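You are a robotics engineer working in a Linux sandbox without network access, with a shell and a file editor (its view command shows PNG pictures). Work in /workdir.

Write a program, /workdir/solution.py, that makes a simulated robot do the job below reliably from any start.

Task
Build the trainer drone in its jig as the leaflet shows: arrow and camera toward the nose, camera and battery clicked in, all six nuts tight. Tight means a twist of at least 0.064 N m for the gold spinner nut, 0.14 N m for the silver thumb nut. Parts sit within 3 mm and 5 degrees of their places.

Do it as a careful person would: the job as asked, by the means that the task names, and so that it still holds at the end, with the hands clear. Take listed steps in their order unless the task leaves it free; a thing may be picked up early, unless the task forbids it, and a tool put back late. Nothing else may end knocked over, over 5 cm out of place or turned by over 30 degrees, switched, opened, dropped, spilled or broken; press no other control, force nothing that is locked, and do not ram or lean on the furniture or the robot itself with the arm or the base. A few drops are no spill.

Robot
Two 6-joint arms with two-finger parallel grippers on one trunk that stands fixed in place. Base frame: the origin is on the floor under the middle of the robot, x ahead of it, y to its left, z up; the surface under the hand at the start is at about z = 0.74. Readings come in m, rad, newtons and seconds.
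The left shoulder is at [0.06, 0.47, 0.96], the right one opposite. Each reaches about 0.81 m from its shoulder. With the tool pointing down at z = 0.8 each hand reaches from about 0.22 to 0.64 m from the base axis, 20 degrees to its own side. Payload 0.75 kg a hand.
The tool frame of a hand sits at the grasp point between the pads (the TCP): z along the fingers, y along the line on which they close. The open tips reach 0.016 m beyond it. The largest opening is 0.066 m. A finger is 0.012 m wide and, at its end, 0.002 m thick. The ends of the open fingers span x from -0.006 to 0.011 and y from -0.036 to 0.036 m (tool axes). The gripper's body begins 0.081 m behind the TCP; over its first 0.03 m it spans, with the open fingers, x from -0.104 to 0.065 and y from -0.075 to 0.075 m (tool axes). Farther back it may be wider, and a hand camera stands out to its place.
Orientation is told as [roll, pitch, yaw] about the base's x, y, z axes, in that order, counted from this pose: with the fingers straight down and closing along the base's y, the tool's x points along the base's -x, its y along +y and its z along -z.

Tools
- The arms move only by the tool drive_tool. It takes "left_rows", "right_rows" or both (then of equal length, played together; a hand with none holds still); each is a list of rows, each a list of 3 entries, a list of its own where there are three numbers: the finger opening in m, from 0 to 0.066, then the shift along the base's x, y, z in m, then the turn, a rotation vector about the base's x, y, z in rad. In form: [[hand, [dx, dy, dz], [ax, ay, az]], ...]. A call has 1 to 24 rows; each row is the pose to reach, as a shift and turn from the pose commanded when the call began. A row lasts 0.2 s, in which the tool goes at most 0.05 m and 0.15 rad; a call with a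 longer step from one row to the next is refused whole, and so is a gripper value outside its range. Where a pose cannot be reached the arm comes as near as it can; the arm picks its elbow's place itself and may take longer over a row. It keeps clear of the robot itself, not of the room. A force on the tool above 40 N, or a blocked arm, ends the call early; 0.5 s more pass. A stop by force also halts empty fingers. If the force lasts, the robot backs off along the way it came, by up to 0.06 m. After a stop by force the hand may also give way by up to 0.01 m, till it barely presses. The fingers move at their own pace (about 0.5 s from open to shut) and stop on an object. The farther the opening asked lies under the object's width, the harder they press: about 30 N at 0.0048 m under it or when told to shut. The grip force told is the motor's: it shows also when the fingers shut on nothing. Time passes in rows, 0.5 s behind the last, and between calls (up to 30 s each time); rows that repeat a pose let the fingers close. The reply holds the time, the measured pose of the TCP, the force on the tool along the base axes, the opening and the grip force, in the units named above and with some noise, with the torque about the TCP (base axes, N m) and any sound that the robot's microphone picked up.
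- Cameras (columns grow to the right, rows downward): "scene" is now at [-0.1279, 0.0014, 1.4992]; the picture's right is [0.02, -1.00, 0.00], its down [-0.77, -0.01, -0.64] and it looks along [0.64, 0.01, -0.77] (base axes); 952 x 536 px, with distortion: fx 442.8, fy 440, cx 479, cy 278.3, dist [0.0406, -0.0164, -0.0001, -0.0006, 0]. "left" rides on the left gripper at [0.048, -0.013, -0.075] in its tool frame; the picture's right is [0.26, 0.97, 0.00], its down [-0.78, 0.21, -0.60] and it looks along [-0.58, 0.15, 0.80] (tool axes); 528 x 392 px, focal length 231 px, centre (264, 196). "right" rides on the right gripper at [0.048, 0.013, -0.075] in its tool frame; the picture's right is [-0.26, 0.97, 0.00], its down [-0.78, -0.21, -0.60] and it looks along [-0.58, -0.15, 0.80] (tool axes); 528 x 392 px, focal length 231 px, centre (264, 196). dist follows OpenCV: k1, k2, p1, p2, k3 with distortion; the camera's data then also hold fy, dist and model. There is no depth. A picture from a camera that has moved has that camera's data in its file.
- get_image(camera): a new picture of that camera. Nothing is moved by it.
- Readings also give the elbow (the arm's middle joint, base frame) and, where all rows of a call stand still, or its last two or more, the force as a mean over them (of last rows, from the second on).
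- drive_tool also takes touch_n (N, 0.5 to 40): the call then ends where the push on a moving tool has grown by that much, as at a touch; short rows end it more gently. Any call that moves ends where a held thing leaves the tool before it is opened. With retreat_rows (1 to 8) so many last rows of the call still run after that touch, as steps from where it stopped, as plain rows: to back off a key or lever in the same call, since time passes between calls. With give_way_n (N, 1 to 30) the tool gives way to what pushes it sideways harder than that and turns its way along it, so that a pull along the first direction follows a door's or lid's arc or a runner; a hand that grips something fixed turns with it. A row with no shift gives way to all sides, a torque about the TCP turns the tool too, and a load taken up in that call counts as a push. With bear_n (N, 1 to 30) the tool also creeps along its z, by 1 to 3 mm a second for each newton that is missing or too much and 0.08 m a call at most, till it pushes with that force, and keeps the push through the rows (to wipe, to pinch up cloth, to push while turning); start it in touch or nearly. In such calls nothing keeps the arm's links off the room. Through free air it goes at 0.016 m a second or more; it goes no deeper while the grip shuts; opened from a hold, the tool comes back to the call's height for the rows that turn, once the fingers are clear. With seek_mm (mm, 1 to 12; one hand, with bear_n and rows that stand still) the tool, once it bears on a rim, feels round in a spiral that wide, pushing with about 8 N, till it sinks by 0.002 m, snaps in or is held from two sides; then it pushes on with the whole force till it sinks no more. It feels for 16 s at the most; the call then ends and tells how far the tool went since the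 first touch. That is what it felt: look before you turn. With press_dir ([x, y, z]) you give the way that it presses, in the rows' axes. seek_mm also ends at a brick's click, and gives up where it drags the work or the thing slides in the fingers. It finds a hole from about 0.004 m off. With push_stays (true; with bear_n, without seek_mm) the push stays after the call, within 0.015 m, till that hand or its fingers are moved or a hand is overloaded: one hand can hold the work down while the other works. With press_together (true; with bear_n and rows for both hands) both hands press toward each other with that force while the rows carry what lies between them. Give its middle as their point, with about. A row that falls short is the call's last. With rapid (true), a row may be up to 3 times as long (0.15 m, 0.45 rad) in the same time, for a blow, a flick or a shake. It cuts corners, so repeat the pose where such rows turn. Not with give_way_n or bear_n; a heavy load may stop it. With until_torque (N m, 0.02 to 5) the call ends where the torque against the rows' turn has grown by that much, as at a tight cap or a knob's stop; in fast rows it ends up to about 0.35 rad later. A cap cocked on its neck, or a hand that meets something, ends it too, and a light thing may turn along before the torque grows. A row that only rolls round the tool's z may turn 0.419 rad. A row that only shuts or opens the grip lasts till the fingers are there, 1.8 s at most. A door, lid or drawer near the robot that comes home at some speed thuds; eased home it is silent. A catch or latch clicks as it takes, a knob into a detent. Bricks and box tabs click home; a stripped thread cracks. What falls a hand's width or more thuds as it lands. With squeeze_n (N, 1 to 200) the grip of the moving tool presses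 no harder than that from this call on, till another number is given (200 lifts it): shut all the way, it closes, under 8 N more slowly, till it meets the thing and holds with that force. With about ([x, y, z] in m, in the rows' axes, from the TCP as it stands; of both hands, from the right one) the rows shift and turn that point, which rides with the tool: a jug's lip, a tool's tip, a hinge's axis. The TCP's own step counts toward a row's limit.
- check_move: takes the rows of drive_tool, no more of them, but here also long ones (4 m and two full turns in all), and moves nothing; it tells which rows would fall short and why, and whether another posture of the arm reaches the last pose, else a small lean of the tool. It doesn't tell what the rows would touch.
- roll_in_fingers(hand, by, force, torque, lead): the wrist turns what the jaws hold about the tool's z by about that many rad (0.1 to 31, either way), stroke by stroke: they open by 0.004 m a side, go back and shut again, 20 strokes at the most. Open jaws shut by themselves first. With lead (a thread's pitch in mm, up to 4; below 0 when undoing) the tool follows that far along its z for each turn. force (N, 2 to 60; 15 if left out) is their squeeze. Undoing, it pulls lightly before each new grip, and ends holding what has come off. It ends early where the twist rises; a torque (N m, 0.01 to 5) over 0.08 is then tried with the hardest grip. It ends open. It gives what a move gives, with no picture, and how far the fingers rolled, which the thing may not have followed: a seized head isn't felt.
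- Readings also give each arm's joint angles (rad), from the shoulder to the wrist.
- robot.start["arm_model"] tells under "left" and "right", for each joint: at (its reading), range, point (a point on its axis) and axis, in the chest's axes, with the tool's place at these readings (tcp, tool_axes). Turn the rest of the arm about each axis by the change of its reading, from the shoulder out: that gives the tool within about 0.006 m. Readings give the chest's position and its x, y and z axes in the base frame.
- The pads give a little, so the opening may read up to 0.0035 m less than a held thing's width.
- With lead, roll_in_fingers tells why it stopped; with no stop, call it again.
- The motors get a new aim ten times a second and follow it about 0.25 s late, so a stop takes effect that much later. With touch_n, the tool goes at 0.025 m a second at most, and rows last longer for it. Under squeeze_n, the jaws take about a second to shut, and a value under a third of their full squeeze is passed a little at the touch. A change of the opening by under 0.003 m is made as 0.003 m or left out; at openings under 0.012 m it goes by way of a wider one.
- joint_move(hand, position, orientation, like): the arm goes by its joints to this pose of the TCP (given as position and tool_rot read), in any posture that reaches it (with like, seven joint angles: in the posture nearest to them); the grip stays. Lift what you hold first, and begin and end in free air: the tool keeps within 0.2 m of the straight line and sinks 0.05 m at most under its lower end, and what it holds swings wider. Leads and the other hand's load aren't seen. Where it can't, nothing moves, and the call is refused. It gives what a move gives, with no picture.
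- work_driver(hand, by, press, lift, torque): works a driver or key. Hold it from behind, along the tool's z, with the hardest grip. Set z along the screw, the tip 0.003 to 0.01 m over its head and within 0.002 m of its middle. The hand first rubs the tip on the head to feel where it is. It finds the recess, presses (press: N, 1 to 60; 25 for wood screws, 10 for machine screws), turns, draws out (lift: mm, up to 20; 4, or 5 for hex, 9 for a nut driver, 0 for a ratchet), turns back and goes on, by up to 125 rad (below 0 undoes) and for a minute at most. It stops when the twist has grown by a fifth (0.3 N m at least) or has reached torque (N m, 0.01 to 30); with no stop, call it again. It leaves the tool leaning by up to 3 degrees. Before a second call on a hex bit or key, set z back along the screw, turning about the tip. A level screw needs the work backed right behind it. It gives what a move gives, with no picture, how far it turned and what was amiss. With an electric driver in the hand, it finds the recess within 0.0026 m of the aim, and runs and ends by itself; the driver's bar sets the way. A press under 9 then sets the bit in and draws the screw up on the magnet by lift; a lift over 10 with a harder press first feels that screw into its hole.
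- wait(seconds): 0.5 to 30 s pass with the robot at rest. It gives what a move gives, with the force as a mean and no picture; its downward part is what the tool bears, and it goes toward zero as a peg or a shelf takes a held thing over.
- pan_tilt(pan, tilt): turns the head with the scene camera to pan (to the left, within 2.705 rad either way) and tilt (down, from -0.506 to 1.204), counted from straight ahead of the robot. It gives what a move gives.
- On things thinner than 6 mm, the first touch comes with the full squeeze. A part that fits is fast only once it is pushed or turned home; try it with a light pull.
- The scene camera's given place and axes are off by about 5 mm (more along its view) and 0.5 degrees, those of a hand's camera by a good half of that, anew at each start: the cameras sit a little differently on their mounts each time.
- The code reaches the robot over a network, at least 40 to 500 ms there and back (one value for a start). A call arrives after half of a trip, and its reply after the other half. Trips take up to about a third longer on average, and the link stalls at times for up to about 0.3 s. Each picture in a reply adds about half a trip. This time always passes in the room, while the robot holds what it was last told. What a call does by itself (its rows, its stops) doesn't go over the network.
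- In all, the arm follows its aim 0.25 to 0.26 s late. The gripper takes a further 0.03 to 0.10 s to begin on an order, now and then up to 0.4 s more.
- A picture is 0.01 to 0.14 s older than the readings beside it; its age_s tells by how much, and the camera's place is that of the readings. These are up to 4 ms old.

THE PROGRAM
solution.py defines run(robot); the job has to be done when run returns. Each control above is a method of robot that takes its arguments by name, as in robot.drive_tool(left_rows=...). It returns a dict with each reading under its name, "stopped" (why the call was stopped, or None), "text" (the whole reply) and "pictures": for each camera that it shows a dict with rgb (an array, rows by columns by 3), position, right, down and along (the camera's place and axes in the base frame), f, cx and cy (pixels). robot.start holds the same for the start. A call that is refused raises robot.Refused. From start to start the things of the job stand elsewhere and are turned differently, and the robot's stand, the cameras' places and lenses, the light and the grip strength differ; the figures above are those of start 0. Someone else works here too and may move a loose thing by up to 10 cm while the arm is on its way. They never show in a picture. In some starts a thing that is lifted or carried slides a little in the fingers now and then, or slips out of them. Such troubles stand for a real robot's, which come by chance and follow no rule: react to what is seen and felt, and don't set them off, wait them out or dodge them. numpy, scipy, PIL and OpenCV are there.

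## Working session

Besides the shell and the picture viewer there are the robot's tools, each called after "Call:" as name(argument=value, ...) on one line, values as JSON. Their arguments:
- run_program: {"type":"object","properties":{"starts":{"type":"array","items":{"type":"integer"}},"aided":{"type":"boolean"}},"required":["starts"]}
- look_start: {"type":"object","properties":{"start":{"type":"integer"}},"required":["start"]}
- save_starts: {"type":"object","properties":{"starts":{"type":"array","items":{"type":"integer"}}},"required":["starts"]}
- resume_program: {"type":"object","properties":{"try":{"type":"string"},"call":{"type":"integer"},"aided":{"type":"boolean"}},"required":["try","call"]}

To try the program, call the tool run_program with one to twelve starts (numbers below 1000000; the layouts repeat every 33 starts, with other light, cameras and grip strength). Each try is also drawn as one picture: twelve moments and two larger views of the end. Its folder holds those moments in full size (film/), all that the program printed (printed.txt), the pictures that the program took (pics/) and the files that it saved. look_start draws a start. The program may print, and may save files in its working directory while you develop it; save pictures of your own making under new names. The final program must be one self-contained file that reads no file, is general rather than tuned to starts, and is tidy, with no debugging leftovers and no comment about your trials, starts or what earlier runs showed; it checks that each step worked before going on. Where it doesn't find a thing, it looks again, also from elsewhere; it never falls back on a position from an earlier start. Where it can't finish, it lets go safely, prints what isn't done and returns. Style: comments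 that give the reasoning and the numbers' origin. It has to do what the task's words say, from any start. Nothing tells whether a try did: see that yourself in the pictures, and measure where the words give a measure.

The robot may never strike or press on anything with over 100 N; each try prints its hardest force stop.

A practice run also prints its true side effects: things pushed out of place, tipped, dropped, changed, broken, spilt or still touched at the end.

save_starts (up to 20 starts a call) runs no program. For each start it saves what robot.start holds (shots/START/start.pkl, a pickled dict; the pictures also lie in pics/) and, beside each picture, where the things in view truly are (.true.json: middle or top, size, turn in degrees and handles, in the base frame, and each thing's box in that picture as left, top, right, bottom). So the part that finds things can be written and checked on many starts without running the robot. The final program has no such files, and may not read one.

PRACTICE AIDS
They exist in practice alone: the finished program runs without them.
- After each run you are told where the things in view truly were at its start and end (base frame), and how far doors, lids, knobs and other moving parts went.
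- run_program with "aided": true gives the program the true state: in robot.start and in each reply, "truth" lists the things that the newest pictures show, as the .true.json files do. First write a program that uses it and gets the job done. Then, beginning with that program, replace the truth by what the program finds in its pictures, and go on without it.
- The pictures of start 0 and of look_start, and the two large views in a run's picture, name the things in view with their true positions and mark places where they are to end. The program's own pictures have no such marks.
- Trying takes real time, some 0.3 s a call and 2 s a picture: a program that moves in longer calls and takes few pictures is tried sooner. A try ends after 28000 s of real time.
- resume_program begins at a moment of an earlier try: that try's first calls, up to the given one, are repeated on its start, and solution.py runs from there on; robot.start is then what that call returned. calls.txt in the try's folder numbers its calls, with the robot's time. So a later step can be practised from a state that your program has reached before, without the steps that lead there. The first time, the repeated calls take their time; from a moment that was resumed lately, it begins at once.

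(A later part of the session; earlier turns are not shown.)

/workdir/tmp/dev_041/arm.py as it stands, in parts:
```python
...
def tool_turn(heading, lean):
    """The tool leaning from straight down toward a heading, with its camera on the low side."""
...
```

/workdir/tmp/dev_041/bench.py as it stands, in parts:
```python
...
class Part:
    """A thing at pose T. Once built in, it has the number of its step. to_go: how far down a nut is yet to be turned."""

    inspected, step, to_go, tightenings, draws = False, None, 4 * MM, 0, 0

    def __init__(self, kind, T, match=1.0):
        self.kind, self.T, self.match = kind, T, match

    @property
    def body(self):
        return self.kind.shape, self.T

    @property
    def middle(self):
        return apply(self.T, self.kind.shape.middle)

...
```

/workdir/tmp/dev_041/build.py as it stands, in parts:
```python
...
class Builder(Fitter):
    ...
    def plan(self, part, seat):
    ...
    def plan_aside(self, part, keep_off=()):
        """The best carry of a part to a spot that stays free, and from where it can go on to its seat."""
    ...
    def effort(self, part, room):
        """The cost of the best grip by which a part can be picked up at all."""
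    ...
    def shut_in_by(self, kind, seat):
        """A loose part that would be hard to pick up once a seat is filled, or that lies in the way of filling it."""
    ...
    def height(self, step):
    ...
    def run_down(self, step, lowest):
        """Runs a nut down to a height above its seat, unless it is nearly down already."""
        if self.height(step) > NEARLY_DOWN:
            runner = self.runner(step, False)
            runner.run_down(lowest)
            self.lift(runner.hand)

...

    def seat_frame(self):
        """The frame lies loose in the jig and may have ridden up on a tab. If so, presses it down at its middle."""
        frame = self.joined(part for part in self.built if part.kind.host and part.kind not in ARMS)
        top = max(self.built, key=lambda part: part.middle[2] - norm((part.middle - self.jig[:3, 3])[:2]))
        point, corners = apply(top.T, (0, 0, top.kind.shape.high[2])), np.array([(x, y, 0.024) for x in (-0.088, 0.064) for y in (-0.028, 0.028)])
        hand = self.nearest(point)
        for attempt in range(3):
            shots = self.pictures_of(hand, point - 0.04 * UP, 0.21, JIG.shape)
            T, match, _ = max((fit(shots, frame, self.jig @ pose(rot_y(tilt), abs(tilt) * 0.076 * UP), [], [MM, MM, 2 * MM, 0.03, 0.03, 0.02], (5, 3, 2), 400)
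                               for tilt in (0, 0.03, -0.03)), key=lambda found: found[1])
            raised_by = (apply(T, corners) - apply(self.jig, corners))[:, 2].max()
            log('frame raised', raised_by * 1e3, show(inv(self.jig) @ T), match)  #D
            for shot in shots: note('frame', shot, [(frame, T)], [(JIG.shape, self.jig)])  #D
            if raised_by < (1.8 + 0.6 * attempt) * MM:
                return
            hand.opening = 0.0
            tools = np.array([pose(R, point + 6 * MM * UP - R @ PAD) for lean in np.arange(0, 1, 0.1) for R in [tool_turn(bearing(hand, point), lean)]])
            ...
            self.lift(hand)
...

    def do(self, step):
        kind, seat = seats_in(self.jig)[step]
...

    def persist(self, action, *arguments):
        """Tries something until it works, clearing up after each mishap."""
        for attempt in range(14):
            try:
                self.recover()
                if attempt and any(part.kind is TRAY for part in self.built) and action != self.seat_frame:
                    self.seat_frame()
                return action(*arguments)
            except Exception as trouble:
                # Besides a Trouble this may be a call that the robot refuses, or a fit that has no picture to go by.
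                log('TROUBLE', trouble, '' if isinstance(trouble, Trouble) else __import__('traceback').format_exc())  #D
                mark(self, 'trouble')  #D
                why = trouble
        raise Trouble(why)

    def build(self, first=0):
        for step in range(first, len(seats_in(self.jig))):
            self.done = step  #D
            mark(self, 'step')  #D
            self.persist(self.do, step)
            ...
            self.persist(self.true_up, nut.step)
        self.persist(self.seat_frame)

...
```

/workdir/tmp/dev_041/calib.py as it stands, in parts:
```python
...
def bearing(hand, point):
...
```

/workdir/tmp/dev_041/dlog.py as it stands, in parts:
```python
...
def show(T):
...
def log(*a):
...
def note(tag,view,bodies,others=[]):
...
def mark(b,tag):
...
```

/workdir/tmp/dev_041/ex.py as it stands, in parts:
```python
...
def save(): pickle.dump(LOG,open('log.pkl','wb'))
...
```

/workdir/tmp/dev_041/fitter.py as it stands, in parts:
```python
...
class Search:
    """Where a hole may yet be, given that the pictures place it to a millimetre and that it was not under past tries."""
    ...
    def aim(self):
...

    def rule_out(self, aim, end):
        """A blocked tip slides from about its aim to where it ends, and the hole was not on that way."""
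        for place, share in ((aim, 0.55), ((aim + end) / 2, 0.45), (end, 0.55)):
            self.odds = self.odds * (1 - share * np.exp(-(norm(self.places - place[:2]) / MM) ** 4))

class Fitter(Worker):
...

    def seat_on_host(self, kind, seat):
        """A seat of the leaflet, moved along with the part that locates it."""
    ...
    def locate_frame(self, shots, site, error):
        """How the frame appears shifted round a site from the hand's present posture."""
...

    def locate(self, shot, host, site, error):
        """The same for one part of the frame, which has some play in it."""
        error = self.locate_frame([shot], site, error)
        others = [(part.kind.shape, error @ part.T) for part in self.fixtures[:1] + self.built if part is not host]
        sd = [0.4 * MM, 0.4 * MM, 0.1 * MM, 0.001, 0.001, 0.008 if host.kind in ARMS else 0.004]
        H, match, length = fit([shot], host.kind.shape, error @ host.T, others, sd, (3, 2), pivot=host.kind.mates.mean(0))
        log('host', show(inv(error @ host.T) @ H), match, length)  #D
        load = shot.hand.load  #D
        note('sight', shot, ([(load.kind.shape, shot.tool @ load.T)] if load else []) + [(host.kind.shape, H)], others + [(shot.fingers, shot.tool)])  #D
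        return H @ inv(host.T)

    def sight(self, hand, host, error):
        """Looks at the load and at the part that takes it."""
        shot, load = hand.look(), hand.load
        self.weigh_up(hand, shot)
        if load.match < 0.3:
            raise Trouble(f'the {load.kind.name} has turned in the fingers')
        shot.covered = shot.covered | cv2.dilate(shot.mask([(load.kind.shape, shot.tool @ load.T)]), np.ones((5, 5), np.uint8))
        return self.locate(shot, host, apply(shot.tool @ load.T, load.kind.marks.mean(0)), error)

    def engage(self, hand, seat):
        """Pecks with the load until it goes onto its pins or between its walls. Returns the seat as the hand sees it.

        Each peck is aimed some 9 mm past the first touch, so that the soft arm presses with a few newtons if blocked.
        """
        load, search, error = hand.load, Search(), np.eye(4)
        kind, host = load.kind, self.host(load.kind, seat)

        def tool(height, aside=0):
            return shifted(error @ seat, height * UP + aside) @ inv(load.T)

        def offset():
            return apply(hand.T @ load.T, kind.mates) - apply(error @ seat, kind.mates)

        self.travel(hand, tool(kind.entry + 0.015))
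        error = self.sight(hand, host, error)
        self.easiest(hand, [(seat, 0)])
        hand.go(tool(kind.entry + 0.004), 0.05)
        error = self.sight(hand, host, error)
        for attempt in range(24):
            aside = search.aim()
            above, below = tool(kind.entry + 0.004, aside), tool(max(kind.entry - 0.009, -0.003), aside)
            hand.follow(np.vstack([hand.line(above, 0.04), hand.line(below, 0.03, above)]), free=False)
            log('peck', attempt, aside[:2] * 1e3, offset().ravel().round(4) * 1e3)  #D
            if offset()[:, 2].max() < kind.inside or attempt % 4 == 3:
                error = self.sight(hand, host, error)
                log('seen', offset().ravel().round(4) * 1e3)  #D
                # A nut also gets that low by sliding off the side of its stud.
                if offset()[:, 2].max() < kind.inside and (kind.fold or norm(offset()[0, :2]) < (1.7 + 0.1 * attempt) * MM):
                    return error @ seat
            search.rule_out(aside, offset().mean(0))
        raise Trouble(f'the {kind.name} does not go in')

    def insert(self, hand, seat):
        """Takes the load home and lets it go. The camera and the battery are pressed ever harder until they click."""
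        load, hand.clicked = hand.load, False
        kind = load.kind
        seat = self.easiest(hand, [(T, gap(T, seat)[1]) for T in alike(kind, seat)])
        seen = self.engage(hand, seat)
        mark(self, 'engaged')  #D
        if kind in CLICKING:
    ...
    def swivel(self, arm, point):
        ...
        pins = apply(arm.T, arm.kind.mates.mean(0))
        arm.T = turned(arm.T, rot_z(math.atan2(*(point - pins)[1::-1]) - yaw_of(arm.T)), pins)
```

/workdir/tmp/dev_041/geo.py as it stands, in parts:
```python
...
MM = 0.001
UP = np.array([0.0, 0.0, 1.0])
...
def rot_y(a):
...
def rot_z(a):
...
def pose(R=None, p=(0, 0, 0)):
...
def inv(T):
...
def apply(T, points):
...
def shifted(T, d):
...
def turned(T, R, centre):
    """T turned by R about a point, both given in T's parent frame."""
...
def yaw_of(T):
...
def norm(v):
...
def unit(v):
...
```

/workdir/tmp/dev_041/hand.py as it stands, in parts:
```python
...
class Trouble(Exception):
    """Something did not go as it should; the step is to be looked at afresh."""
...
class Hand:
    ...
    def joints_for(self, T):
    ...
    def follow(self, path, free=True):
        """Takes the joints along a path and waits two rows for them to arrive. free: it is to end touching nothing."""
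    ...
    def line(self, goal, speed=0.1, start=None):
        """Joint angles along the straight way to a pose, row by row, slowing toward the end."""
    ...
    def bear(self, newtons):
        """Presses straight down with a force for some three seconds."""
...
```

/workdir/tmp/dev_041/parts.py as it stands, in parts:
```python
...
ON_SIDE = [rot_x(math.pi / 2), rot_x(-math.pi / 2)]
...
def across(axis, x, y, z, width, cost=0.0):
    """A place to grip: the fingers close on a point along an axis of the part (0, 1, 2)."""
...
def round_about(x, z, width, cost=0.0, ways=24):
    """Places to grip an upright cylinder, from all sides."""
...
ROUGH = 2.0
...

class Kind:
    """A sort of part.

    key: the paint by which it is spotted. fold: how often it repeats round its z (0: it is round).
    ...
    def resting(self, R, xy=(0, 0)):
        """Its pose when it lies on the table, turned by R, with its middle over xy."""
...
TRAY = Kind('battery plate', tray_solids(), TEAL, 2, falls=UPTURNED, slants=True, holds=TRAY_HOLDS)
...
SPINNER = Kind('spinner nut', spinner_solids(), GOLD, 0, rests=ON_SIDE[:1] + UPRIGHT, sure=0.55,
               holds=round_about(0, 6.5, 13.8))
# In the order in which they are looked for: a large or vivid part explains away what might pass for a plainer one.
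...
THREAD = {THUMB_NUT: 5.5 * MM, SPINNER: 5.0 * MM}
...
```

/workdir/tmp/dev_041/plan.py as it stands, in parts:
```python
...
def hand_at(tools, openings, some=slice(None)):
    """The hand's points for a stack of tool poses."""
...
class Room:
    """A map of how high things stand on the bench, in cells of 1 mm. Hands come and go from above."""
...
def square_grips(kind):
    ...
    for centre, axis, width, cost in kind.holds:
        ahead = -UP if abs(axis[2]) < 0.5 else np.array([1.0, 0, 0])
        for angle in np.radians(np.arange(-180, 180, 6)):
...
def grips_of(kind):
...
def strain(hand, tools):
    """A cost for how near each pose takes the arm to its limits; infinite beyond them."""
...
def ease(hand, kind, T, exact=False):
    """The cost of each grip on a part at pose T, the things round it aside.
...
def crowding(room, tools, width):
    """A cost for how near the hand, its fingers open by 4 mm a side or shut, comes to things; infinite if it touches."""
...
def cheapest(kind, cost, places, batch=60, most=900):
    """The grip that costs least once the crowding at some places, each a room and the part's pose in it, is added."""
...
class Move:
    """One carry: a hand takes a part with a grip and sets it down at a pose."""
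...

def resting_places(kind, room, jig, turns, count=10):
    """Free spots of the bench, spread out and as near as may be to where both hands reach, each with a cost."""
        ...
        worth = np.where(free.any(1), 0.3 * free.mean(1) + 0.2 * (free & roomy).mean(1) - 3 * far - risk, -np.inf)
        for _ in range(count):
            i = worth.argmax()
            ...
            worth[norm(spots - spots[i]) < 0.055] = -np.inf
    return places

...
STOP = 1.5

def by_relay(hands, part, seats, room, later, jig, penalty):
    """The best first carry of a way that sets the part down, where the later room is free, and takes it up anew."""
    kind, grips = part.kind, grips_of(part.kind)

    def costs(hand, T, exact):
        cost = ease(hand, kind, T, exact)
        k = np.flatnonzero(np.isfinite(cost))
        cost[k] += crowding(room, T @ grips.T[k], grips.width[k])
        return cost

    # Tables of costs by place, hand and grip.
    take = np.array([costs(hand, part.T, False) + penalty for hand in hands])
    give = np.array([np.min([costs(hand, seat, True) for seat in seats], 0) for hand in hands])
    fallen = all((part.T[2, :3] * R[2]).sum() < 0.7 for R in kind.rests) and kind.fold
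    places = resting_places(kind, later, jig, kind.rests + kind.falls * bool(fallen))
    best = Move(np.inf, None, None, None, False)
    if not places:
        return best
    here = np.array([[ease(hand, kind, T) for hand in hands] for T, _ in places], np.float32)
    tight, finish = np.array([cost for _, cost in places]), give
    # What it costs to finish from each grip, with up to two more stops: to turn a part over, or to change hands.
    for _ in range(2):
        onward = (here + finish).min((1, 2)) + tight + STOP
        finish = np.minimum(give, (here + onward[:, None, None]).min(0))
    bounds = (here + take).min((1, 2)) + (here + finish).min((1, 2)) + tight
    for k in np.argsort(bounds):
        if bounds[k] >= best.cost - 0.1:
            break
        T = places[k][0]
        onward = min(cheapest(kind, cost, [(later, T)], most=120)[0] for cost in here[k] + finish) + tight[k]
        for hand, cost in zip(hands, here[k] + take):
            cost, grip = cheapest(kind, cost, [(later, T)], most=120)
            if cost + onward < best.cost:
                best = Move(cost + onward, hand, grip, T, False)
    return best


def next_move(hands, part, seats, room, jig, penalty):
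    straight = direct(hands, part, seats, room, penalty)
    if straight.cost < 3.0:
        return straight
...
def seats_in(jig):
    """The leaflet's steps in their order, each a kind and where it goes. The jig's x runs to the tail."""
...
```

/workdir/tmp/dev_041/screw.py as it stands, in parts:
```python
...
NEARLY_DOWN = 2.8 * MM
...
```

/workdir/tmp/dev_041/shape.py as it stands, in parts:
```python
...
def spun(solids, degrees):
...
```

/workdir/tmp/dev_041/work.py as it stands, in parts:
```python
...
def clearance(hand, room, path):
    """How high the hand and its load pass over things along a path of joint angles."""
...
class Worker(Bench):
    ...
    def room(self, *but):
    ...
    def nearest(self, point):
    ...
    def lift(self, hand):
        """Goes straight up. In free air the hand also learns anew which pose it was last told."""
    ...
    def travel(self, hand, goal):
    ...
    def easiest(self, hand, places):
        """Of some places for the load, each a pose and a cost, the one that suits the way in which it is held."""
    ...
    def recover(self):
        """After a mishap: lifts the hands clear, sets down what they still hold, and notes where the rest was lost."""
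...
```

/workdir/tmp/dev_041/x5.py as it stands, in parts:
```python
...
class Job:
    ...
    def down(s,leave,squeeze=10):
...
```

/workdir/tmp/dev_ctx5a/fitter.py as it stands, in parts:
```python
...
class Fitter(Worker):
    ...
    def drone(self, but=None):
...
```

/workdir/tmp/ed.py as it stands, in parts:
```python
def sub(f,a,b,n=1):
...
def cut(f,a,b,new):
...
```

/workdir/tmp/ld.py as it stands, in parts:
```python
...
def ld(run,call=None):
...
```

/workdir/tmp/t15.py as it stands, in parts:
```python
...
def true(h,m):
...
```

```bash
cd /workdir/tmp; cat > e60.py <<'EOF'
from ed import *
# --- 1 engagement
cut('fitter.py','    def locate(self, shot, host, site, error):','    def sight(self','''    def locate(self, shot, host, site, error):
        """The same for one part of the frame, which has some play in it, or for a propeller, which may have spun."""
        error = self.locate_frame([shot], site, error)
        others = [(part.kind.shape, error @ part.T) for part in self.fixtures[:1] + self.built if part is not host]
        if host.kind in PROPS:
            H, match, length = max((fit([shot], host.kind.shape, error @ host.T @ pose(rot_z(yaw)), others,
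                                        [2.5 * MM, 2.5 * MM, 0.2 * MM, 0.002, 0.002, 0.1], (8, 5, 3, 2), 200)
                                    for yaw in np.radians(np.arange(-60, 60, 10))), key=lambda found: found[1])
            log('hub', show(inv(error @ host.T) @ H), match, length)  #D
            note('sight', shot, [(shot.hand.load.kind.shape, shot.tool @ shot.hand.load.T), (host.kind.shape, H)], others + [(shot.fingers, shot.tool)])  #D
            return shifted(error, (H - error @ host.T)[:3, 3] * (match > 0.4))
        sd = [0.4 * MM, 0.4 * MM, 0.1 * MM, 0.001, 0.001, 0.008 if host.kind in ARMS else 0.004]
        H, match, length = fit([shot], host.kind.shape, error @ host.T, others, sd, (3, 2), pivot=host.kind.mates.mean(0))
        log('host', show(inv(error @ host.T) @ H), match, length)  #D
        load = shot.hand.load  #D
        note('sight', shot, ([(load.kind.shape, shot.tool @ load.T)] if load else []) + [(host.kind.shape, H)], others + [(shot.fingers, shot.tool)])  #D
        return H @ inv(host.T)

''')
cut('fitter.py','    def engage(self, hand, seat):','    def insert(self','''    def engage(self, hand, seat):
        """Pecks with the load until it goes onto its pins or between its walls. Returns the seat as the hand sees it.

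        Each peck is aimed some 9 mm past the first touch, so that the soft arm presses with a few newtons if blocked.
        """
        load, search, error, level = hand.load, Search(), np.eye(4), -np.inf
        kind, host = load.kind, self.host(load.kind, seat)
        if kind is SPINNER:
            # The motor is hidden by then, but the blades point to its shaft.
            host = self.propeller_on(host)

        def tool(height, aside=0):
            return shifted(error @ seat, height * UP + aside) @ inv(load.T)

        def offset():
            return apply(hand.T @ load.T, kind.mates) - apply(error @ seat, kind.mates)

        def peck(aside, depth):
            """Gets over a spot, with the joints' slack taken up downward, and goes down. Returns where that began."""
            above, near = tool(kind.entry + 0.007, aside), tool(kind.entry + 0.004, aside)
            hand.follow(np.vstack([hand.line(above, 0.04), hand.line(near, 0.03, above)]))
            start = offset().mean(0)
            hand.go(tool(max(kind.entry - depth, -0.003), aside), 0.03, free=False)
            log('peck', aside[:2] * 1e3, (start * 1e3).round(1), offset().ravel().round(4) * 1e3, (apply(hand.T, PAD)[2] - level) * 1e3)  #D
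            return start

        def low():
            return offset()[:, 2].max() < kind.inside or apply(hand.T, PAD)[2] < level

        self.travel(hand, tool(kind.entry + 0.015))
        error = self.sight(hand, host, error)
        self.easiest(hand, [(seat, 0)])
        hand.go(tool(kind.entry + 0.004), 0.05)
        error = self.sight(hand, host, error)
        if not kind.fold:
            # A nut sinks by only a few millimetres, and once it is on, lifting it lifts the drone. So the height of the
            # stud's end is first felt with the nut's rim, sideways of the direction in which the soft arm slides.
            peck(4.2 * MM * unit(np.cross(UP, seat[:3, 3] - SHOULDER[hand.side])), 0.005)
            level = apply(hand.T, PAD)[2] - 0.6 * kind.entry
            error = self.sight(hand, host, error)
            log('probed', offset().ravel().round(4) * 1e3)  #D
            if low() and norm(offset()[0, :2]) < 1.7 * MM:
                return error @ seat
        for attempt in range(24):
            start = peck(search.aim(), 0.009)
            if low() or attempt % 4 == 3:
                error = self.sight(hand, host, error)
                log('seen', attempt, offset().ravel().round(4) * 1e3)  #D
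                # A nut also gets that low by sliding off the side of its stud, and is then 7 mm or more aside.
                if low() and (kind.fold or norm(offset()[0, :2]) < 4 * MM):
                    return error @ seat
            search.rule_out(start, offset().mean(0))
        raise Trouble(f'the {kind.name} does not go in')

''')
sub('fitter.py','''    def rule_out(self, aim, end):
        """A blocked tip slides from about its aim to where it ends, and the hole was not on that way."""
        for place, share in ((aim, 0.55), ((aim + end) / 2, 0.45), (end, 0.55)):''','''    def rule_out(self, start, end):
        """A blocked tip slides from about where it started to where it ends, and the hole was not on that way."""
        for place, share in ((start, 0.55), ((start + end) / 2, 0.45), (end, 0.55)):''')
sub('fitter.py','''    def seat_on_host(self, kind, seat):''','''    def propeller_on(self, arm):
        return next((part for part in self.built if part.kind in PROPS and self.host(part.kind, part.T) is arm), None)

    def seat_on_host(self, kind, seat):''')
sub('fitter.py','''        arm.T = turned(arm.T, rot_z(math.atan2(*(point - pins)[1::-1]) - yaw_of(arm.T)), pins)''','''        arm.T = turned(arm.T, rot_z(math.atan2(*(point - pins)[1::-1]) - yaw_of(arm.T)), pins)
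        propeller = self.propeller_on(arm)
        if propeller:
            propeller.T = pose(propeller.T[:3, :3], apply(arm.T, np.array([MOTOR_X, 0, MOTOR]) * MM))''')
# --- 2 seat_frame
cut('build.py','    def seat_frame(self):','    def do(self','''    def press_frame(self):
        """The frame lies loose in the jig and may have ridden up on a tab, so the shut fingers press it down at its middle.

        Returns by how much its top then stands too high.
        """
        top = max(self.built, key=lambda part: part.middle[2] - norm((part.middle - self.jig[:3, 3])[:2]))
        point = apply(top.T, (0, 0, top.kind.shape.high[2] if top.kind is BATTERY else PLATE * MM))
        hand = self.nearest(point)
        hand.opening = 0.0
        tools = np.array([pose(R, point + 8 * MM * UP - R @ PAD) for lean in np.arange(0, 1, 0.1) for R in [tool_turn(bearing(hand, point), lean)]])
        tool = tools[np.argmin(strain(hand, tools) + tools[:, 2, 2])]
        self.travel(hand, shifted(tool, 0.02 * UP))
        hand.go(tool, 0.04, free=False)
        hand.bear(12)
        high = hand_at([hand.T], 0.0)[0, :, 2].min() - point[2]
        log('frame raised', high * 1e3)  #D
        hand.bear(1)
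        self.lift(hand)
        return high

    def finish(self):
        # The hand's height is true to 2 mm, and the jig's tabs are 6 mm high.
        if self.press_frame() > 3.5 * MM:
            raise Trouble('the frame does not lie flat in the jig')

''')
sub('build.py','''                if attempt and any(part.kind is TRAY for part in self.built) and action != self.seat_frame:
                    self.seat_frame()
''','''                if attempt and self.jolted and any(part.kind is TRAY for part in self.built):
                    self.jolted = False
                    self.press_frame()
''')
sub('build.py','self.persist(self.seat_frame)','self.persist(self.finish)')
# --- 3 tighten
sub('build.py','''            if self.height(step) > NEARLY_DOWN:
                raise Trouble(f'the {nut.kind.name} is not down on its seat')
''','''            # A nut that looks high is worked on for as long as that lowers it.
            if NEARLY_DOWN < self.height(step) < nut.stood - MM:
                nut.stood = self.height(step)
                raise Trouble(f'the {nut.kind.name} is not down on its seat')
''')
EOF
python e60.py; cat ed.py; grep -n "high\b" ../dev/shape.py | head -5; cat ../dev/geo.py | sed -n 1,80p
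```

```text
def sub(f,a,b,n=1):
    f='/workdir/dev/'+f;s=open(f).read();assert s.count(a)>=1,(f,a);open(f,'w').write(s.replace(a,b) if n==0 else s.replace(a,b,n))
def cut(f,a,b,new):
    f='/workdir/dev/'+f;s=open(f).read();i=s.index(a);j=s.index(b,i);open(f,'w').write(s[:i]+new+s[j:])
6:def loft(low, high, paint, smooth=False):
8:    return np.array(low, float) * MM, np.array(high, float) * MM, paint, smooth
24:    low, high = ([(x + k * q * math.cos(t), y + k * q * math.sin(t), z) for t in a]
26:    return loft(low, high, paint, True)
37:    return [(apply(T, low), apply(T, high), paint, smooth) for low, high, paint, smooth in solids]
import copy
import itertools
import math

import cv2
import numpy as np
from scipy.optimize import least_squares
from scipy.spatial.transform import Rotation

from dlog import log, note, mark, show, truth  #D
MM = 0.001
UP = np.array([0.0, 0.0, 1.0])


def rot_x(a):
    c, s = math.cos(a), math.sin(a)
    return np.array([[1.0, 0, 0], [0, c, -s], [0, s, c]])


def rot_y(a):
    c, s = math.cos(a), math.sin(a)
    return np.array([[c, 0, s], [0, 1.0, 0], [-s, 0, c]])


def rot_z(a):
    c, s = math.cos(a), math.sin(a)
    return np.array([[c, -s, 0], [s, c, 0], [0, 0, 1.0]])


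def rot(vector):
    return cv2.Rodrigues(np.array(vector, float))[0]


def turn_of(R):
    return Rotation.from_matrix(R[:3, :3]).as_rotvec()


def pose(R=None, p=(0, 0, 0)):
    T = np.eye(4)
    if R is not None:
        T[:3, :3] = R
    T[:3, 3] = p
    return T


def inv(T):
    return pose(T[:3, :3].T, -T[:3, :3].T @ T[:3, 3])


def apply(T, points):
    return np.asarray(points) @ T[:3, :3].T + T[:3, 3]


def shifted(T, d):
    return pose(T[:3, :3], T[:3, 3] + d)


def turned(T, R, centre):
    """T turned by R about a point, both given in T's parent frame."""
    return pose(R @ T[:3, :3], R @ (T[:3, 3] - centre) + centre)


def yaw_of(T):
    return math.atan2(T[1, 0] - T[0, 1], T[0, 0] + T[1, 1])


def tilt_of(T):
    return math.acos(min(1.0, max(-1.0, T[2, 2])))


def wrap(a, period=2 * math.pi):
    return (a + period / 2) % period - period / 2


def norm(v):
    return np.linalg.norm(v, axis=-1)


def unit(v):
    return v / np.maximum(norm(v), 1e-12)[..., None]
```

```bash
cd /workdir/tmp; cat > e61.py <<'EOF'
from ed import *
cut('build.py','    def persist(self, action','    def build(self','''    def persist(self, action, *arguments):
        """Tries something until it works, clearing up after each mishap."""
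        jolted = False
        for _ in range(14):
            try:
                self.recover()
                if jolted:
                    self.press_frame()
                return action(*arguments)
            except Exception as trouble:
                # Besides a Trouble this may be a call that the robot refuses, or a fit that has no picture to go by.
                log('TROUBLE', trouble, '' if isinstance(trouble, Trouble) else __import__('traceback').format_exc())  #D
                mark(self, 'trouble')  #D
                why = trouble
                jolted = not jolted and any(part.kind is TRAY for part in self.built) and any(
                    clearance(hand, Room([part.body for part in self.built]), [hand.q]) < 0 for hand in self.hands)
        raise Trouble(why)

''')
sub('bench.py','''    """A thing at pose T. Once built in, it has the number of its step. to_go: how far down a nut is yet to be turned."""

    inspected, step, to_go, tightenings, draws = False, None, 4 * MM, 0, 0
''','''    """A thing at pose T. Once built in, it has the number of its step.

    Of a nut: to_go is how far down it is yet to be turned, and stood how high it last looked when it was thought tight.
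    """

    inspected, step, to_go, stood, tightenings, draws = False, None, 4 * MM, np.inf, 0, 0
''')
# --- 4 relay
cut('plan.py','        for _ in range(count):','    return places','''        # Ten spots, or more of them where each allows only a few turns of the part.
        enough = len(places) + 100
        for count in range(30):
            i = worth.argmax()
            if np.isinf(worth[i]) or count >= 10 and len(places) > enough:
                break
            places += [(shifted(T, (*spots[i], 0)), risk[i] + 0.3 * ~ok) for T, ok in zip(lying[free[i]], roomy[i][free[i]])]
            worth[norm(spots - spots[i]) < 0.055] = -np.inf
''')
sub('plan.py','def resting_places(kind, room, jig, turns, count=10):','def resting_places(kind, room, jig, turns):')
cut('plan.py','def by_relay(','def next_move(','''def by_relay(hands, part, seats, room, later, jig, penalty):
    """The best first carry of a way that sets the part down, where the later room is free, and takes it up anew.

    The way may have up to three stops: to turn a part over, or to change hands. The crowding at a stop is slow to work
    out, so that is done only once the stop is on what then seems the best way.
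    """
    kind, grips = part.kind, grips_of(part.kind)

    def costs(room, T, exact=False):
        """A table by hand and grip."""
        cost = np.array([ease(hand, kind, T, exact) for hand in hands], np.float32)
        k = np.flatnonzero(np.isfinite(cost).any(0))
        cost[:, k] += crowding(room, T @ grips.T[k], grips.width[k]) if room else 0
        return cost

    take, give = costs(room, part.T) + penalty, np.min([costs(room, seat, True) for seat in seats], 0)
    fallen = all((part.T[2, :3] * R[2]).sum() < 0.7 for R in kind.rests) and kind.fold
    places = resting_places(kind, later, jig, kind.rests + kind.falls * bool(fallen))
    here, tight = np.array([costs(None, T) for T, _ in places]), np.array([cost for _, cost in places])
    worked_out = set()
    while places:
        # finishes[n] is what it costs to finish from each grip with n more stops at the most.
        finishes, onwards = [give], []
        for _ in range(3):
            onwards.append((here + finishes[-1]).min((1, 2)) + tight)
            finishes.append(np.minimum(give, (here + (onwards[-1] + STOP)[:, None, None]).min(0)))
        totals = (here + take).min((1, 2)) + onwards[2]
        way = [totals.argmin()]
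        if np.isinf(totals[way[0]]):
            break
        for n in (2, 1):
            hand, grip = np.unravel_index((here[way[-1]] + finishes[n]).argmin(), give.shape)
            if finishes[n][hand, grip] < give[hand, grip]:
                way.append((here[:, hand, grip] + onwards[n - 1]).argmin())
        if worked_out.issuperset(way):
            hand, grip = np.unravel_index((here[way[0]] + take).argmin(), give.shape)
            return Move(totals[way[0]], hands[hand], grip, places[way[0]][0], False)
        for k in set(way) - worked_out:
            here[k] = costs(later, places[k][0])
        worked_out.update(way)
    return Move(np.inf, None, None, None, False)


''')
# --- 5
sub('parts.py',"holds=round_about(0, 6.5, 13.8))","holds=round_about(0, 6.5, 13.8) + across(2, 0, 0, 9.9, 19.8, ROUGH))")
EOF
python e61.py; cat rp.py; grep -n "TROUBLE\|move" ../runs/041*113/out.txt | sed -n 1,14p | cut -c1-200; ls ../runs | tail -13 | head -3
```

```text
import sys,glob
run=glob.glob('runs/'+sys.argv[1]+'*')[0];side=sys.argv[2];a,b=map(int,sys.argv[3].split('-'))
keys=[side+'_'+k for k in (sys.argv[4].split(',') if len(sys.argv)>4 else('pos','wrist','width'))]
for blk in open(run+'/replies.txt').read().split('--- ')[1:]:
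    L=blk.split('\n');n=int(L[0].split()[0])
    if a<=n<=b: print(L[0][:60],'|',' '.join(l.split(': ',1)[1] for l in L if l.startswith(tuple(keys))),[l[:150] for l in L[1:] if not l.startswith(('left','right','clock','chest','head pan','stops so')) and l])
4:  88 move bottom plate right 1.18 False [469.6 -456.0 740.0 | -0.0 -0.0 -150.0] hold [52.  0. 36.] lean 21.43
19: 108 move bottom plate right 0.28 True [555.3 -48.8 764.0 | 0.0 0.0 0.0] hold [-52.   0.  36.] lean 24.03
47: 136 move grey motor arm right 5.32 False [402.7 -294.6 740.0 | 0.0 0.0 60.0] hold [62.   0.   6.5] lean 6.06
62: 153 move grey motor arm right 5.32 False [402.7 -294.6 740.0 | 0.0 0.0 60.0] hold [62.   0.   6.5] lean 5.80
77: 172 move grey motor arm right 5.32 False [402.7 -294.6 740.0 | 0.0 0.0 60.0] hold [62.   0.   6.5] lean 5.85
85: 180 TROUBLE the right hand was stopped: stopped in row 6 (right hand): the held thing left the tool; the commanded pose is now the measured one 
90: 194 move grey motor arm right 5.32 False [402.7 -294.6 740.0 | 0.0 0.0 60.0] hold [62.   0.   6.5] lean 6.12
105: 212 move grey motor arm right 5.32 False [402.7 -294.6 740.0 | 0.0 0.0 60.0] hold [62.   0.   6.5] lean 6.20
120: 229 move grey motor arm right 5.32 False [402.7 -294.6 740.0 | 0.0 0.0 60.0] hold [62.   0.   6.5] lean 6.14
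135: 247 move grey motor arm right 5.32 False [402.7 -294.6 740.0 | 0.0 0.0 60.0] hold [62.   0.   6.5] lean 6.12
149: 263 move grey motor arm right 5.32 False [402.7 -294.6 740.0 | 0.0 0.0 60.0] hold [62.   0.   6.5] lean 6.13
164: 281 move grey motor arm right 5.32 False [402.7 -294.6 740.0 | 0.0 0.0 60.0] hold [62.   0.   6.5] lean 6.15
179: 299 move grey motor arm right 5.32 False [402.7 -294.6 740.0 | 0.0 0.0 60.0] hold [62.   0.   6.5] lean 6.16
194: 317 move grey motor arm right 5.32 False [402.7 -294.6 740.0 | 0.0 0.0 60.0] hold [62.   0.   6.5] lean 6.06
040_start108
041_start109
041_start110
```

```bash
cd /workdir/tmp; cat > t60.py <<'EOF'
from ld import *
import time,re
def chain(b,part,seat):
    out=[]
    for i in range(5):
        t=time.process_time();m=b.plan(part,seat);out.append(f'{m.cost:.1f}{m.hand.side[0] if m.hand else "-"}({time.process_time()-t:.1f}s)')
        if m.final or not m.hand: break
        out[-1]+=f'@{apply(m.goal,part.kind.shape.middle)[:2].round(2)}'
        part.T=m.goal
    return ' '.join(out)
if __name__=='__main__':
  for run,call in (('041_start113',130),('041_start116',9999)):
    b=ld(run,call);kind,seat=seats_in(b.jig)[b.done];seat=shifted(seat,THREAD.get(kind,0)*UP);b.penalty={}
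    for p in [p for p in b.loose if p.kind is kind]:
        print(run,kind.name,p.middle.round(3),chain(b,p,seat))
EOF
python t60.py
```

```text
041_start113 grey motor arm [ 0.539 -0.546  0.76 ] 6.7r(1.9s)@[0.4 0.1] 3.2l(0.4s)@[0.48 0.45] 3.0l(0.1s)
041_start113 grey motor arm [ 0.418 -0.417  0.761] 6.7r(0.6s)@[0.4 0.1] 3.2l(0.4s)@[0.61 0.45] 3.0l(0.1s)
041_start116 spinner nut [0.301 0.336 0.746] 2.9l(0.3s)
041_start116 spinner nut [0.347 0.242 0.746] 1.9l(0.1s)
041_start116 spinner nut [0.428 0.552 0.747] 2.6l(0.1s)
041_start116 spinner nut [0.671 0.104 0.747] inf-(0.9s)
```

```bash
cd /workdir/tmp; cat > t61.py <<'EOF'
from ld import *
b=ld('041_start116',9999);p=[p for p in b.loose if p.kind is SPINNER][-1];p=max(b.loose,key=lambda p:p.middle[0]*(p.kind is SPINNER))
print(b.jig[:3,3],math.degrees(yaw_of(b.jig)),p.T,[(f.kind.name,f.middle) for f in b.fixtures])
g=grips_of(SPINNER);print(len(g.T),(g.cost>=ROUGH).sum())
for h in b.hands:
    tools=p.T@g.T
    k=np.flatnonzero((tools[:,2,2]<-.5)&(abs(tools[:,2,1])<.6));print(h.side,len(k),(g.cost[k]>=ROUGH).sum())
    k=k[hand_at(tools[k],g.width[k],CORNERS)[...,2].min(1)>TABLE-.5*MM];print(len(k),(g.cost[k]>=ROUGH).sum())
    e=ease(h,SPINNER,p.T);k=np.flatnonzero(np.isfinite(e));print(len(k),e[k],crowding(b.room(p),tools[k],g.width[k]))
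    k=np.flatnonzero((g.cost>=ROUGH)&(tools[:,2,2]<-.5))
    for i in k[::3]: print(tools[i,:3,2],tools[i,:3,1],h.joints_for(tools[i]),(hand_at(tools[i:i+1],g.width[i:i+1],CORNERS)[...,2].min()-TABLE)*1e3)
print(LOWEST,HIGHEST)
EOF
python t61.py
```

```text
[0.497 0.05  0.74 ] 0.06434773053684992 [[-0.996  0.069 -0.058  0.671]
 [-0.058  0.004  0.998  0.094]
 [ 0.069  0.998  0.     0.747]
 [ 0.     0.     0.     1.   ]] [('jig', array([0.497, 0.05 , 0.755])), ('peg board', array([0.496, 0.36 , 0.753])), ('rack', array([ 0.553, -0.258,  0.747]))]
678 42
left 213 40
129 32
0 [] []
[-0.846 -0.049 -0.53 ] [ 0.058 -0.998 -0.   ] [ 0.422  1.485  0.198  0.571  2.327 -2.456] -3.8291812
[-0.641 -0.037 -0.766] [ 0.058 -0.998 -0.   ] [ 0.447  1.431  0.198  0.373  2.112 -2.541] 1.3168454
[-0.374 -0.022 -0.927] [ 0.058 -0.998 -0.   ] [ 0.483  1.391  0.198  0.204  1.876 -2.57 ] 2.225995
[-0.069 -0.004 -0.998] [ 0.058 -0.998 -0.   ] [ 0.53   1.374  0.198  0.039  1.625 -2.552] 3.5976171
[ 0.242  0.014 -0.97 ] [ 0.058 -0.998 -0.   ] [ 0.586  1.385  0.198 -0.149  1.361 -2.481] 2.8883219
[ 0.529  0.031 -0.848] [ 0.058 -0.998 -0.   ] [ 0.645  1.43   0.198 -0.395  1.099 -2.332] 1.8877387
[ 0.765  0.045 -0.642] [ 0.058 -0.998 -0.   ] [ 0.7    1.254  0.715 -0.953  0.702 -1.776] -18.885195
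[ 0.765  0.045 -0.642] [-0.058  0.998  0.   ] [ 0.695  1.268  0.661 -0.91   0.727  1.31 ] 1.0454655
[ 0.529  0.031 -0.848] [-0.058  0.998  0.   ] [ 0.639  1.422  0.198 -0.39   1.11   0.799] 1.6544461
[ 0.242  0.014 -0.97 ] [-0.058  0.998  0.   ] [ 0.58   1.381  0.198 -0.148  1.37   0.654] 2.7816892
[-0.069 -0.004 -0.998] [-0.058  0.998  0.   ] [0.525 1.375 0.198 0.038 1.63  0.584] 3.6280751
[-0.374 -0.022 -0.927] [-0.058  0.998  0.   ] [0.479 1.395 0.198 0.202 1.879 0.567] 2.390623
[-0.641 -0.037 -0.766] [-0.058  0.998  0.   ] [0.445 1.437 0.198 0.368 2.113 0.595] 1.5994906
[-0.846 -0.049 -0.53 ] [-0.058  0.998  0.   ] [0.421 1.492 0.198 0.565 2.327 0.678] -38.0522
right 213 40
129 32
0 [] []
[-0.846 -0.049 -0.53 ] [ 0.058 -0.998 -0.   ] [ 0.636  1.472  0.198  0.658  2.283 -2.341] -3.8291812
[-0.641 -0.037 -0.766] [ 0.058 -0.998 -0.   ] [ 0.661  1.424  0.198  0.43   2.081 -2.435] 1.3168454
[-0.374 -0.022 -0.927] [ 0.058 -0.998 -0.   ] [ 0.698  1.389  0.198  0.235  1.859 -2.47 ] 2.225995
[-0.069 -0.004 -0.998] [ 0.058 -0.998 -0.   ] [ 0.743  1.374  0.198  0.043  1.622 -2.456] 3.5976171
[ 0.242  0.014 -0.97 ] [ 0.058 -0.998 -0.   ] [ 0.796  1.383  0.198 -0.167  1.38  -2.387] 2.8883219
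[ 0.529  0.031 -0.848] [ 0.058 -0.998 -0.   ] [ 0.85   1.419  0.198 -0.428  1.146 -2.247] 1.8877387
[ 0.765  0.045 -0.642] [ 0.058 -0.998 -0.   ] [ 0.899  1.483  0.198 -0.777  0.954 -2.003] -18.885195
[ 0.765  0.045 -0.642] [-0.058  0.998  0.   ] [ 0.895  1.475  0.198 -0.768  0.958  1.127] 1.0454655
[ 0.529  0.031 -0.848] [-0.058  0.998  0.   ] [ 0.845  1.414  0.198 -0.423  1.151  0.887] 1.6544461
[ 0.242  0.014 -0.97 ] [-0.058  0.998  0.   ] [ 0.791  1.381  0.198 -0.165  1.384  0.748] 2.7816892
[-0.069 -0.004 -0.998] [-0.058  0.998  0.   ] [0.739 1.375 0.198 0.044 1.625 0.681] 3.6280751
[-0.374 -0.022 -0.927] [-0.058  0.998  0.   ] [0.694 1.392 0.198 0.234 1.86  0.667] 2.390623
[-0.641 -0.037 -0.766] [-0.058  0.998  0.   ] [0.658 1.428 0.198 0.429 2.081 0.702] 1.5994906
[-0.846 -0.049 -0.53 ] [-0.058  0.998  0.   ] [0.634 1.477 0.198 0.655 2.283 0.796] -38.0522
[-1.2  -0.9   0.58 -2.    0.25 -2.95] [1.9  1.19 2.6  2.   2.1  2.95]
```

```bash
cd /workdir; ls shots | tr '\n' ' '; ls shots/17 shots/17/pics; python - <<'EOF'
import json,glob,math
for s in range(33):
    f=glob.glob(f'/workdir/shots/{s}/pics/*scene*true.json')
    if not f: continue
    d=json.load(open(f[0]));d=d if isinstance(d,list) else d.get('things') or d
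    if s==17: print(d[0])
    out=[]
    for t in d:
        c=t.get('centre') or t.get('middle') or t.get('top')
        if 'nut' in t['name']:
            r=min(math.hypot(c[0]-.06,c[1]-y) for y in(.47,-.47))
            if r>.6: out.append((t['name'][:6],round(c[0],3),round(c[1],3),round(r,3),t.get('yaw')))
    print(s,out)
EOF
head -1 runs/041_start116/truth.txt | tr ';' '\n' | grep nut; grep -n "spinner" runs/041_start116/out.txt | head -5 | cut -c1-200; cat dev/arm.py | sed -n 1,30p
```

```text
0 1 10 11 12 13 14 15 16 17 18 19 2 20 21 22 23 24 25 26 27 28 29 3 30 31 32 4 5 6 7 8 9 shots/17:
pics
start.pkl

shots/17/pics:
000_left.json
000_left.png
000_left.true.json
000_right.json
000_right.png
000_right.true.json
000_scene.json
000_scene.png
000_scene.true.json
0 []
1 []
2 [('silver', 0.535, 0.058, 0.629, -137.0)]
3 []
4 []
5 []
6 []
7 []
8 []
9 []
10 [('silver', 0.689, 0.203, 0.683, -160.0)]
11 []
12 [('silver', 0.527, 0.03, 0.642, -83.0)]
13 []
14 []
15 [('silver', 0.677, 0.165, 0.688, 112.0)]
16 []
{'name': 'bottom plate', 'centre': [0.637, -0.134, 0.771], 'size': [0.056, 0.152, 0.054], 'yaw': -161.0, 'tilt': 3, 'foot_top_z': [0.74, 0.802], 'box': [494, 201, 547, 224]}
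17 []
18 []
19 []
20 []
21 []
22 []
23 [('silver', 0.667, 0.264, 0.641, 107.0)]
24 [('silver', 0.592, 0.128, 0.632, 54.0)]
25 [('silver', 0.654, 0.159, 0.67, -90.0)]
26 [('silver', 0.575, 0.119, 0.623, 25.0)]
27 []
28 []
29 [('silver', 0.644, 0.092, 0.696, -31.0)]
30 [('silver', 0.689, 0.238, 0.67, 147.0)]
31 [('silver', 0.603, 0.099, 0.658, -103.0)]
32 []
 silver thumb nut [0.379, 0.119, 0.746] z[0.74, 0.753] y-7.0 t0
 silver thumb nut [0.451, 0.174, 0.746] z[0.74, 0.753] y150.0 t0
824:1158 inspect spinner nut [-0.8 -0.2 -0.4 | -0.9 1.6 -1.8] 0.73 foot -0.56 tilt 1.02 at [0.671 0.104 0.747]
826:1158 TROUBLE no hand gets at the spinner nut 
835:1187 inspect spinner nut [-0.0 -0.8 -0.0 | -2.6 0.7 2.6] 0.72 foot -0.82 tilt 2.62 at [0.671 0.104 0.747]
837:1187 TROUBLE no hand gets at the spinner nut 
890:1335 inspect spinner nut [0.0 -0.8 0.1 | 0.0 -0.3 -0.8] 0.71 foot -0.78 tilt 0.00 at [0.671 0.104 0.746]
from parts import *
#--
# Both arms, from robot.start["arm_model"]: waist, shoulder, elbow, forearm roll, wrist pitch, wrist roll.
SHOULDER = {'left': np.array([0.0598, 0.47, 0.96]), 'right': np.array([0.0598, -0.47, 0.96])}
MIRROR = {'left': -1, 'right': 1}
UPPER_ARM, CRANK, FOREARM, WRIST = math.hypot(0.3, 0.06), math.atan2(0.06, 0.3), 0.3, 0.2
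# The joints' ranges, less a margin for their offsets and slack. The elbow and the wrist also keep a bend, as
# near a straight joint a small step of the tool is a large one for the arm.
LOWEST = np.array([-1.2, -0.9, 0.58, -2.0, 0.25, -2.95])
HIGHEST = np.array([1.9, 1.19, 2.6, 2.0, 2.1, 2.95])
# No aim goes beyond these: the robot would give up on it, and the commanded pose would be lost.
STOPS = LOWEST - (0.02, 0.1, 0.16, 0.1, 0.1, 0.1), HIGHEST + (0.1, 0.026, 0.1, 0.1, 0.1, 0.1)
DOWN = np.diag([-1.0, 1.0, -1.0])
WIDEST = 0.066


def forward(side, q):
    s = MIRROR[side]
    upper = rot_z(s * q[0]) @ rot_y(q[1])
    fore = upper @ rot_y(q[2])
    R = fore @ rot_z(s * q[3]) @ rot_y(q[4]) @ rot_z(s * q[5])
    return pose(R, SHOULDER[side] + upper @ (0.06, 0, 0.3) + fore[:, 2] * FOREARM + R[:, 2] * WRIST)


def inverse(side, T):
    """The joint angles for one tool pose or a stack of them. Out of reach, the elbow comes out straight."""
    s, R = MIRROR[side], T[..., :3, :3]
    w = T[..., :3, 3] - R[..., 2] * WRIST - SHOULDER[side]
    d = np.clip(norm(w), 0.05, UPPER_ARM + FOREARM - 1e-9)
    waist = np.arctan2(w[..., 1], w[..., 0])
```

```bash
cd /workdir/tmp; cat > e62.py <<'EOF'
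from ed import *
sub('parts.py',"holds=round_about(0, 6.5, 13.8) + across(2, 0, 0, 9.9, 19.8, ROUGH))","holds=SPINNER_HOLDS)")
sub('parts.py',"""

class Kind:""","""
# A spinner nut that lies at the end of the reach is pinched between its rim and its tip, whichever way it points.
SPINNER_HOLDS = round_about(0, 6.5, 13.8) + [(np.array([-2 * s, 0, 9.2]) * MM, k * rot_y(s * angle) @ UP, 20 * MM, ROUGH + angle / 2)
                                             for angle in (0.18, 0.55, 0.92) for s in (-1, 1) for k in (-1, 1)]


class Kind:""")
sub('plan.py',"ahead = -UP if abs(axis[2]) < 0.5 else np.array([1.0, 0, 0])","ahead = -UP if abs(axis[2]) < 0.5 else np.array([0, 1.0, 0])")
EOF
python e62.py; sed -n '/^ARM_HOLDS/,/^class Kind/p' ../dev/parts.py; cat > t62.py <<'EOF'
from t60 import *
R=[]
for d in sorted(glob.glob('/workdir/runs/04[01]*')+glob.glob('/workdir/runs/03[89]*')):
    try: b=ld(d.split('/')[-1])
    except Exception as e: continue
    R+=[(round(min(norm((p.middle-s)[:2]) for s in SHOULDER.values()),3),d[-3:]) for p in b.loose if p.kind is SPINNER]
print(len(R),sorted(set(R))[-12:])
b=ld('041_start116',9999);p=max(b.loose,key=lambda p:p.middle[0]*(p.kind is SPINNER));kind,seat=seats_in(b.jig)[b.done];seat=shifted(seat,THREAD[kind]*UP);b.penalty={}
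print(chain(b,p,seat))
h=b.hands[0];room=Room([])
for r in (.66,.69,.71,.72,.73,.74,.75):
    print(r,[round(float(cheapest(SPINNER,ease(h,SPINNER,T),[(room,T)])[0]),1) for y in np.radians(np.arange(0,180,12)) for T in [SPINNER.resting(rot_z(y)@ON_SIDE[0],SHOULDER['left'][:2]+r*np.array([.87,-.5]))]])
EOF
python t62.py
```

```text
ARM_HOLDS = (across(1, 62, 0, 6.5, 13.9) + across(1, 84, 0, 6.5, 13.9, 0.1) + round_about(MOTOR_X, 15, 27, 1.4))

# A spinner nut that lies at the end of the reach is pinched between its rim and its tip, whichever way it points.
SPINNER_HOLDS = round_about(0, 6.5, 13.8) + [(np.array([-2 * s, 0, 9.2]) * MM, k * rot_y(s * angle) @ UP, 20 * MM, ROUGH + angle / 2)
                                             for angle in (0.18, 0.55, 0.92) for s in (-1, 1) for k in (-1, 1)]


class Kind:
83 [(np.float64(0.55), '118'), (np.float64(0.552), '111'), (np.float64(0.566), '105'), (np.float64(0.573), '107'), (np.float64(0.582), '101'), (np.float64(0.587), '106'), (np.float64(0.609), '120'), (np.float64(0.611), '105'), (np.float64(0.672), '109'), (np.float64(0.703), '118'), (np.float64(0.711), '116'), (np.float64(0.713), '108')]
inf-(1.2s)
0.66 [0.4, 0.2, 0.2, 0.2, 0.2, 0.4, 0.2, 0.2, 0.2, 0.2, 0.4, 1.2, 1.2, 1.2, 1.3]
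0.69 [1.4, 1.4, 1.6, 0.4, 0.3, 0.6, 0.3, 0.4, 1.5, 1.4, 1.5, 1.4, 1.3, 1.4, 1.4]
0.71 [2.4, 2.0, 2.5, 1.5, 0.7, 1.1, 0.7, 1.5, 2.5, 2.0, 2.4, 1.9, 1.9, 2.2, 1.8]
0.72 [3.5, 3.3, 3.6, 3.4, 1.5, 1.9, 1.5, 3.4, 3.6, 3.3, 3.5, 3.1, 3.1, 3.2, 2.5]
0.73 [inf, 4.9, inf, inf, 3.1, 2.8, 3.1, inf, inf, 4.9, inf, inf, inf, 4.1, 4.4]
0.74 [inf, inf, inf, inf, inf, inf, inf, inf, inf, inf, inf, inf, inf, inf, inf]
0.75 [inf, inf, inf, inf, inf, inf, inf, inf, inf, inf, inf, inf, inf, inf, inf]
```

```bash
cd /workdir/tmp; cat > t63.py <<'EOF'
from t60 import *
b=ld('041_start116');p=max(b.loose,key=lambda p:p.middle[0]*(p.kind is SPINNER));print(p.middle)
for step,(kind,seat) in enumerate(seats_in(b.jig)[:16]):
    s=b.shut_in_by(kind,seat);print(step,kind.name,round(float(b.effort(p,b.room(p))),1),s and (s.kind.name,s.middle))
    if s is p:
        m=b.plan_aside(p);print(m.cost,m.goal);break
    q=next(q for q in b.loose if q.kind is kind);b.loose.remove(q);b.built.append(Part(kind,seat));b.built[-1].step=step
EOF
python t63.py
```

```text
[0.67  0.105 0.747]
0 bottom plate 2.2 None
1 grey motor arm 2.2 ('spinner nut', array([0.67 , 0.105, 0.747]))
8.71548399844427 [[-0.866  0.    -0.5    0.335]
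 [-0.5   -0.     0.866 -0.099]
 [ 0.     1.     0.     0.747]
 [ 0.     0.     0.     1.   ]]
```

```bash
cd /workdir; sed -n 1,3p runs/041_start115/out.txt | cut -c1-250; grep -n "TROUBLE\|search" runs/041_start115/out.txt | head -8 | cut -c1-200; grep -h "thumb" runs/041_start115/truth.txt | awk 'NR%25==1' | head -8 | tr ';' '\n' | grep thumb | sort | uniq -c; python - <<'EOF'
import json,glob
d=json.load(open(glob.glob('/workdir/shots/16/pics/*scene*true.json')[0]));d=d if isinstance(d,list) else d.get('things') or d
for t in d: print(t['name'],t['centre'],t['yaw'])
EOF
ls runs/041_start115/pics | head -90 | grep png | tr '\n' ' '
```

```text
  79 missing ['white propeller']
  79 MARK step clock 156 cpu 79 wall 413 step 0
  86 inspect bottom plate [-0.9 0.9 -0.0 | -0.1 -0.8 -0.1] 0.72 foot 9.81 tilt 0.56 at [ 0.538 -0.268  0.777]
87: 166 TROUBLE the grey motor arm is not where it should be 
89: 174 search grey motor arm 1 -> 0 [(array([ 0.406, -0.573,  0.762]), np.float64(0.73))]
296: 377 TROUBLE the autopilot board has moved 
375: 466 TROUBLE the thumb nut is not where it should be 
378: 478 search thumb nut 1 -> 0 [(array([0.564, 0.293, 0.747]), np.float64(0.82)), (array([ 0.558, -0.119,  0.753]), np.float64(0.72))]
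381: 482 TROUBLE no hand gets at the thumb nut 
386: 493 TROUBLE the thumb nut is not where it should be 
389: 585 search thumb nut 1 -> 1 [(array([0.564, 0.293, 0.747]), np.float64(0.82))]
      8  silver thumb nut [0.501, 0.158, 0.746] z[0.74, 0.753] y121.0 t0
      8  silver thumb nut [0.561, 0.293, 0.746] z[0.74, 0.753] y172.0 t0
bottom plate [0.534, -0.268, 0.777] -93.0
red motor arm [0.342, -0.176, 0.76] -15.0
red motor arm [0.366, -0.3, 0.76] 6.0
grey motor arm [0.326, -0.417, 0.76] -18.0
grey motor arm [0.45, -0.574, 0.76] -2.0
clamp plate [0.525, -0.358, 0.765] -93.0
autopilot board [0.357, 0.09, 0.748] 23.0
battery plate [0.595, -0.466, 0.751] -74.0
white propeller [0.414, 0.325, 0.757] 3.0
blue propeller [0.536, 0.329, 0.764] 0.0
white propeller [0.393, 0.207, 0.75] 11.0
blue propeller [0.536, 0.193, 0.764] 0.0
yellow camera [0.29, 0.162, 0.751] -165.0
silver thumb nut [0.561, 0.293, 0.746] 172.0
silver thumb nut [0.501, 0.158, 0.746] 121.0
trainer battery [0.607, 0.075, 0.756] 67.0
000_left.png 000_right.png 000_scene.png 010_scene.png 013_left.png 015_left.png 018_left.png 020_left.png 023_left.png 026_left.png 029_left.png 033_right.png 036_right.png 038_right.png 041_right.png 043_right.png 046_right.png 049_right.png 056_left.png 058_left.png 061_left.png 063_left.png 066_left.png 068_left.png 071_left.png 073_left.png 076_left.png 080_right.png 082_right.png 084_right.png 087_right.png 089_right.png 091_right.png 094_right.png 096_right.png 098_right.png 1000_left.png 1003_right.png 1005_right.png 1007_right.png 1009_right.png 1011_right.png 1013_right.png 1015_right.png 1017_right.png 
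```

```bash
cd /workdir; python - <<'EOF'
from PIL import Image
import glob
fs=['010_scene','058_left','061_left','068_left','071_left','073_left']
W=Image.new('RGB',(1584,784))
for i,f in enumerate(fs):
    im=Image.open(f'runs/041_start115/pics/{f}.png').convert('RGB')
    if 'scene' in f: im=im.crop((230,170,494,366)).resize((528,392),Image.LANCZOS)
    W.paste(im,(528*(i%3),392*(i//3)))
W.save('tmp/m.png')
EOF
```

```text
(no output)
```

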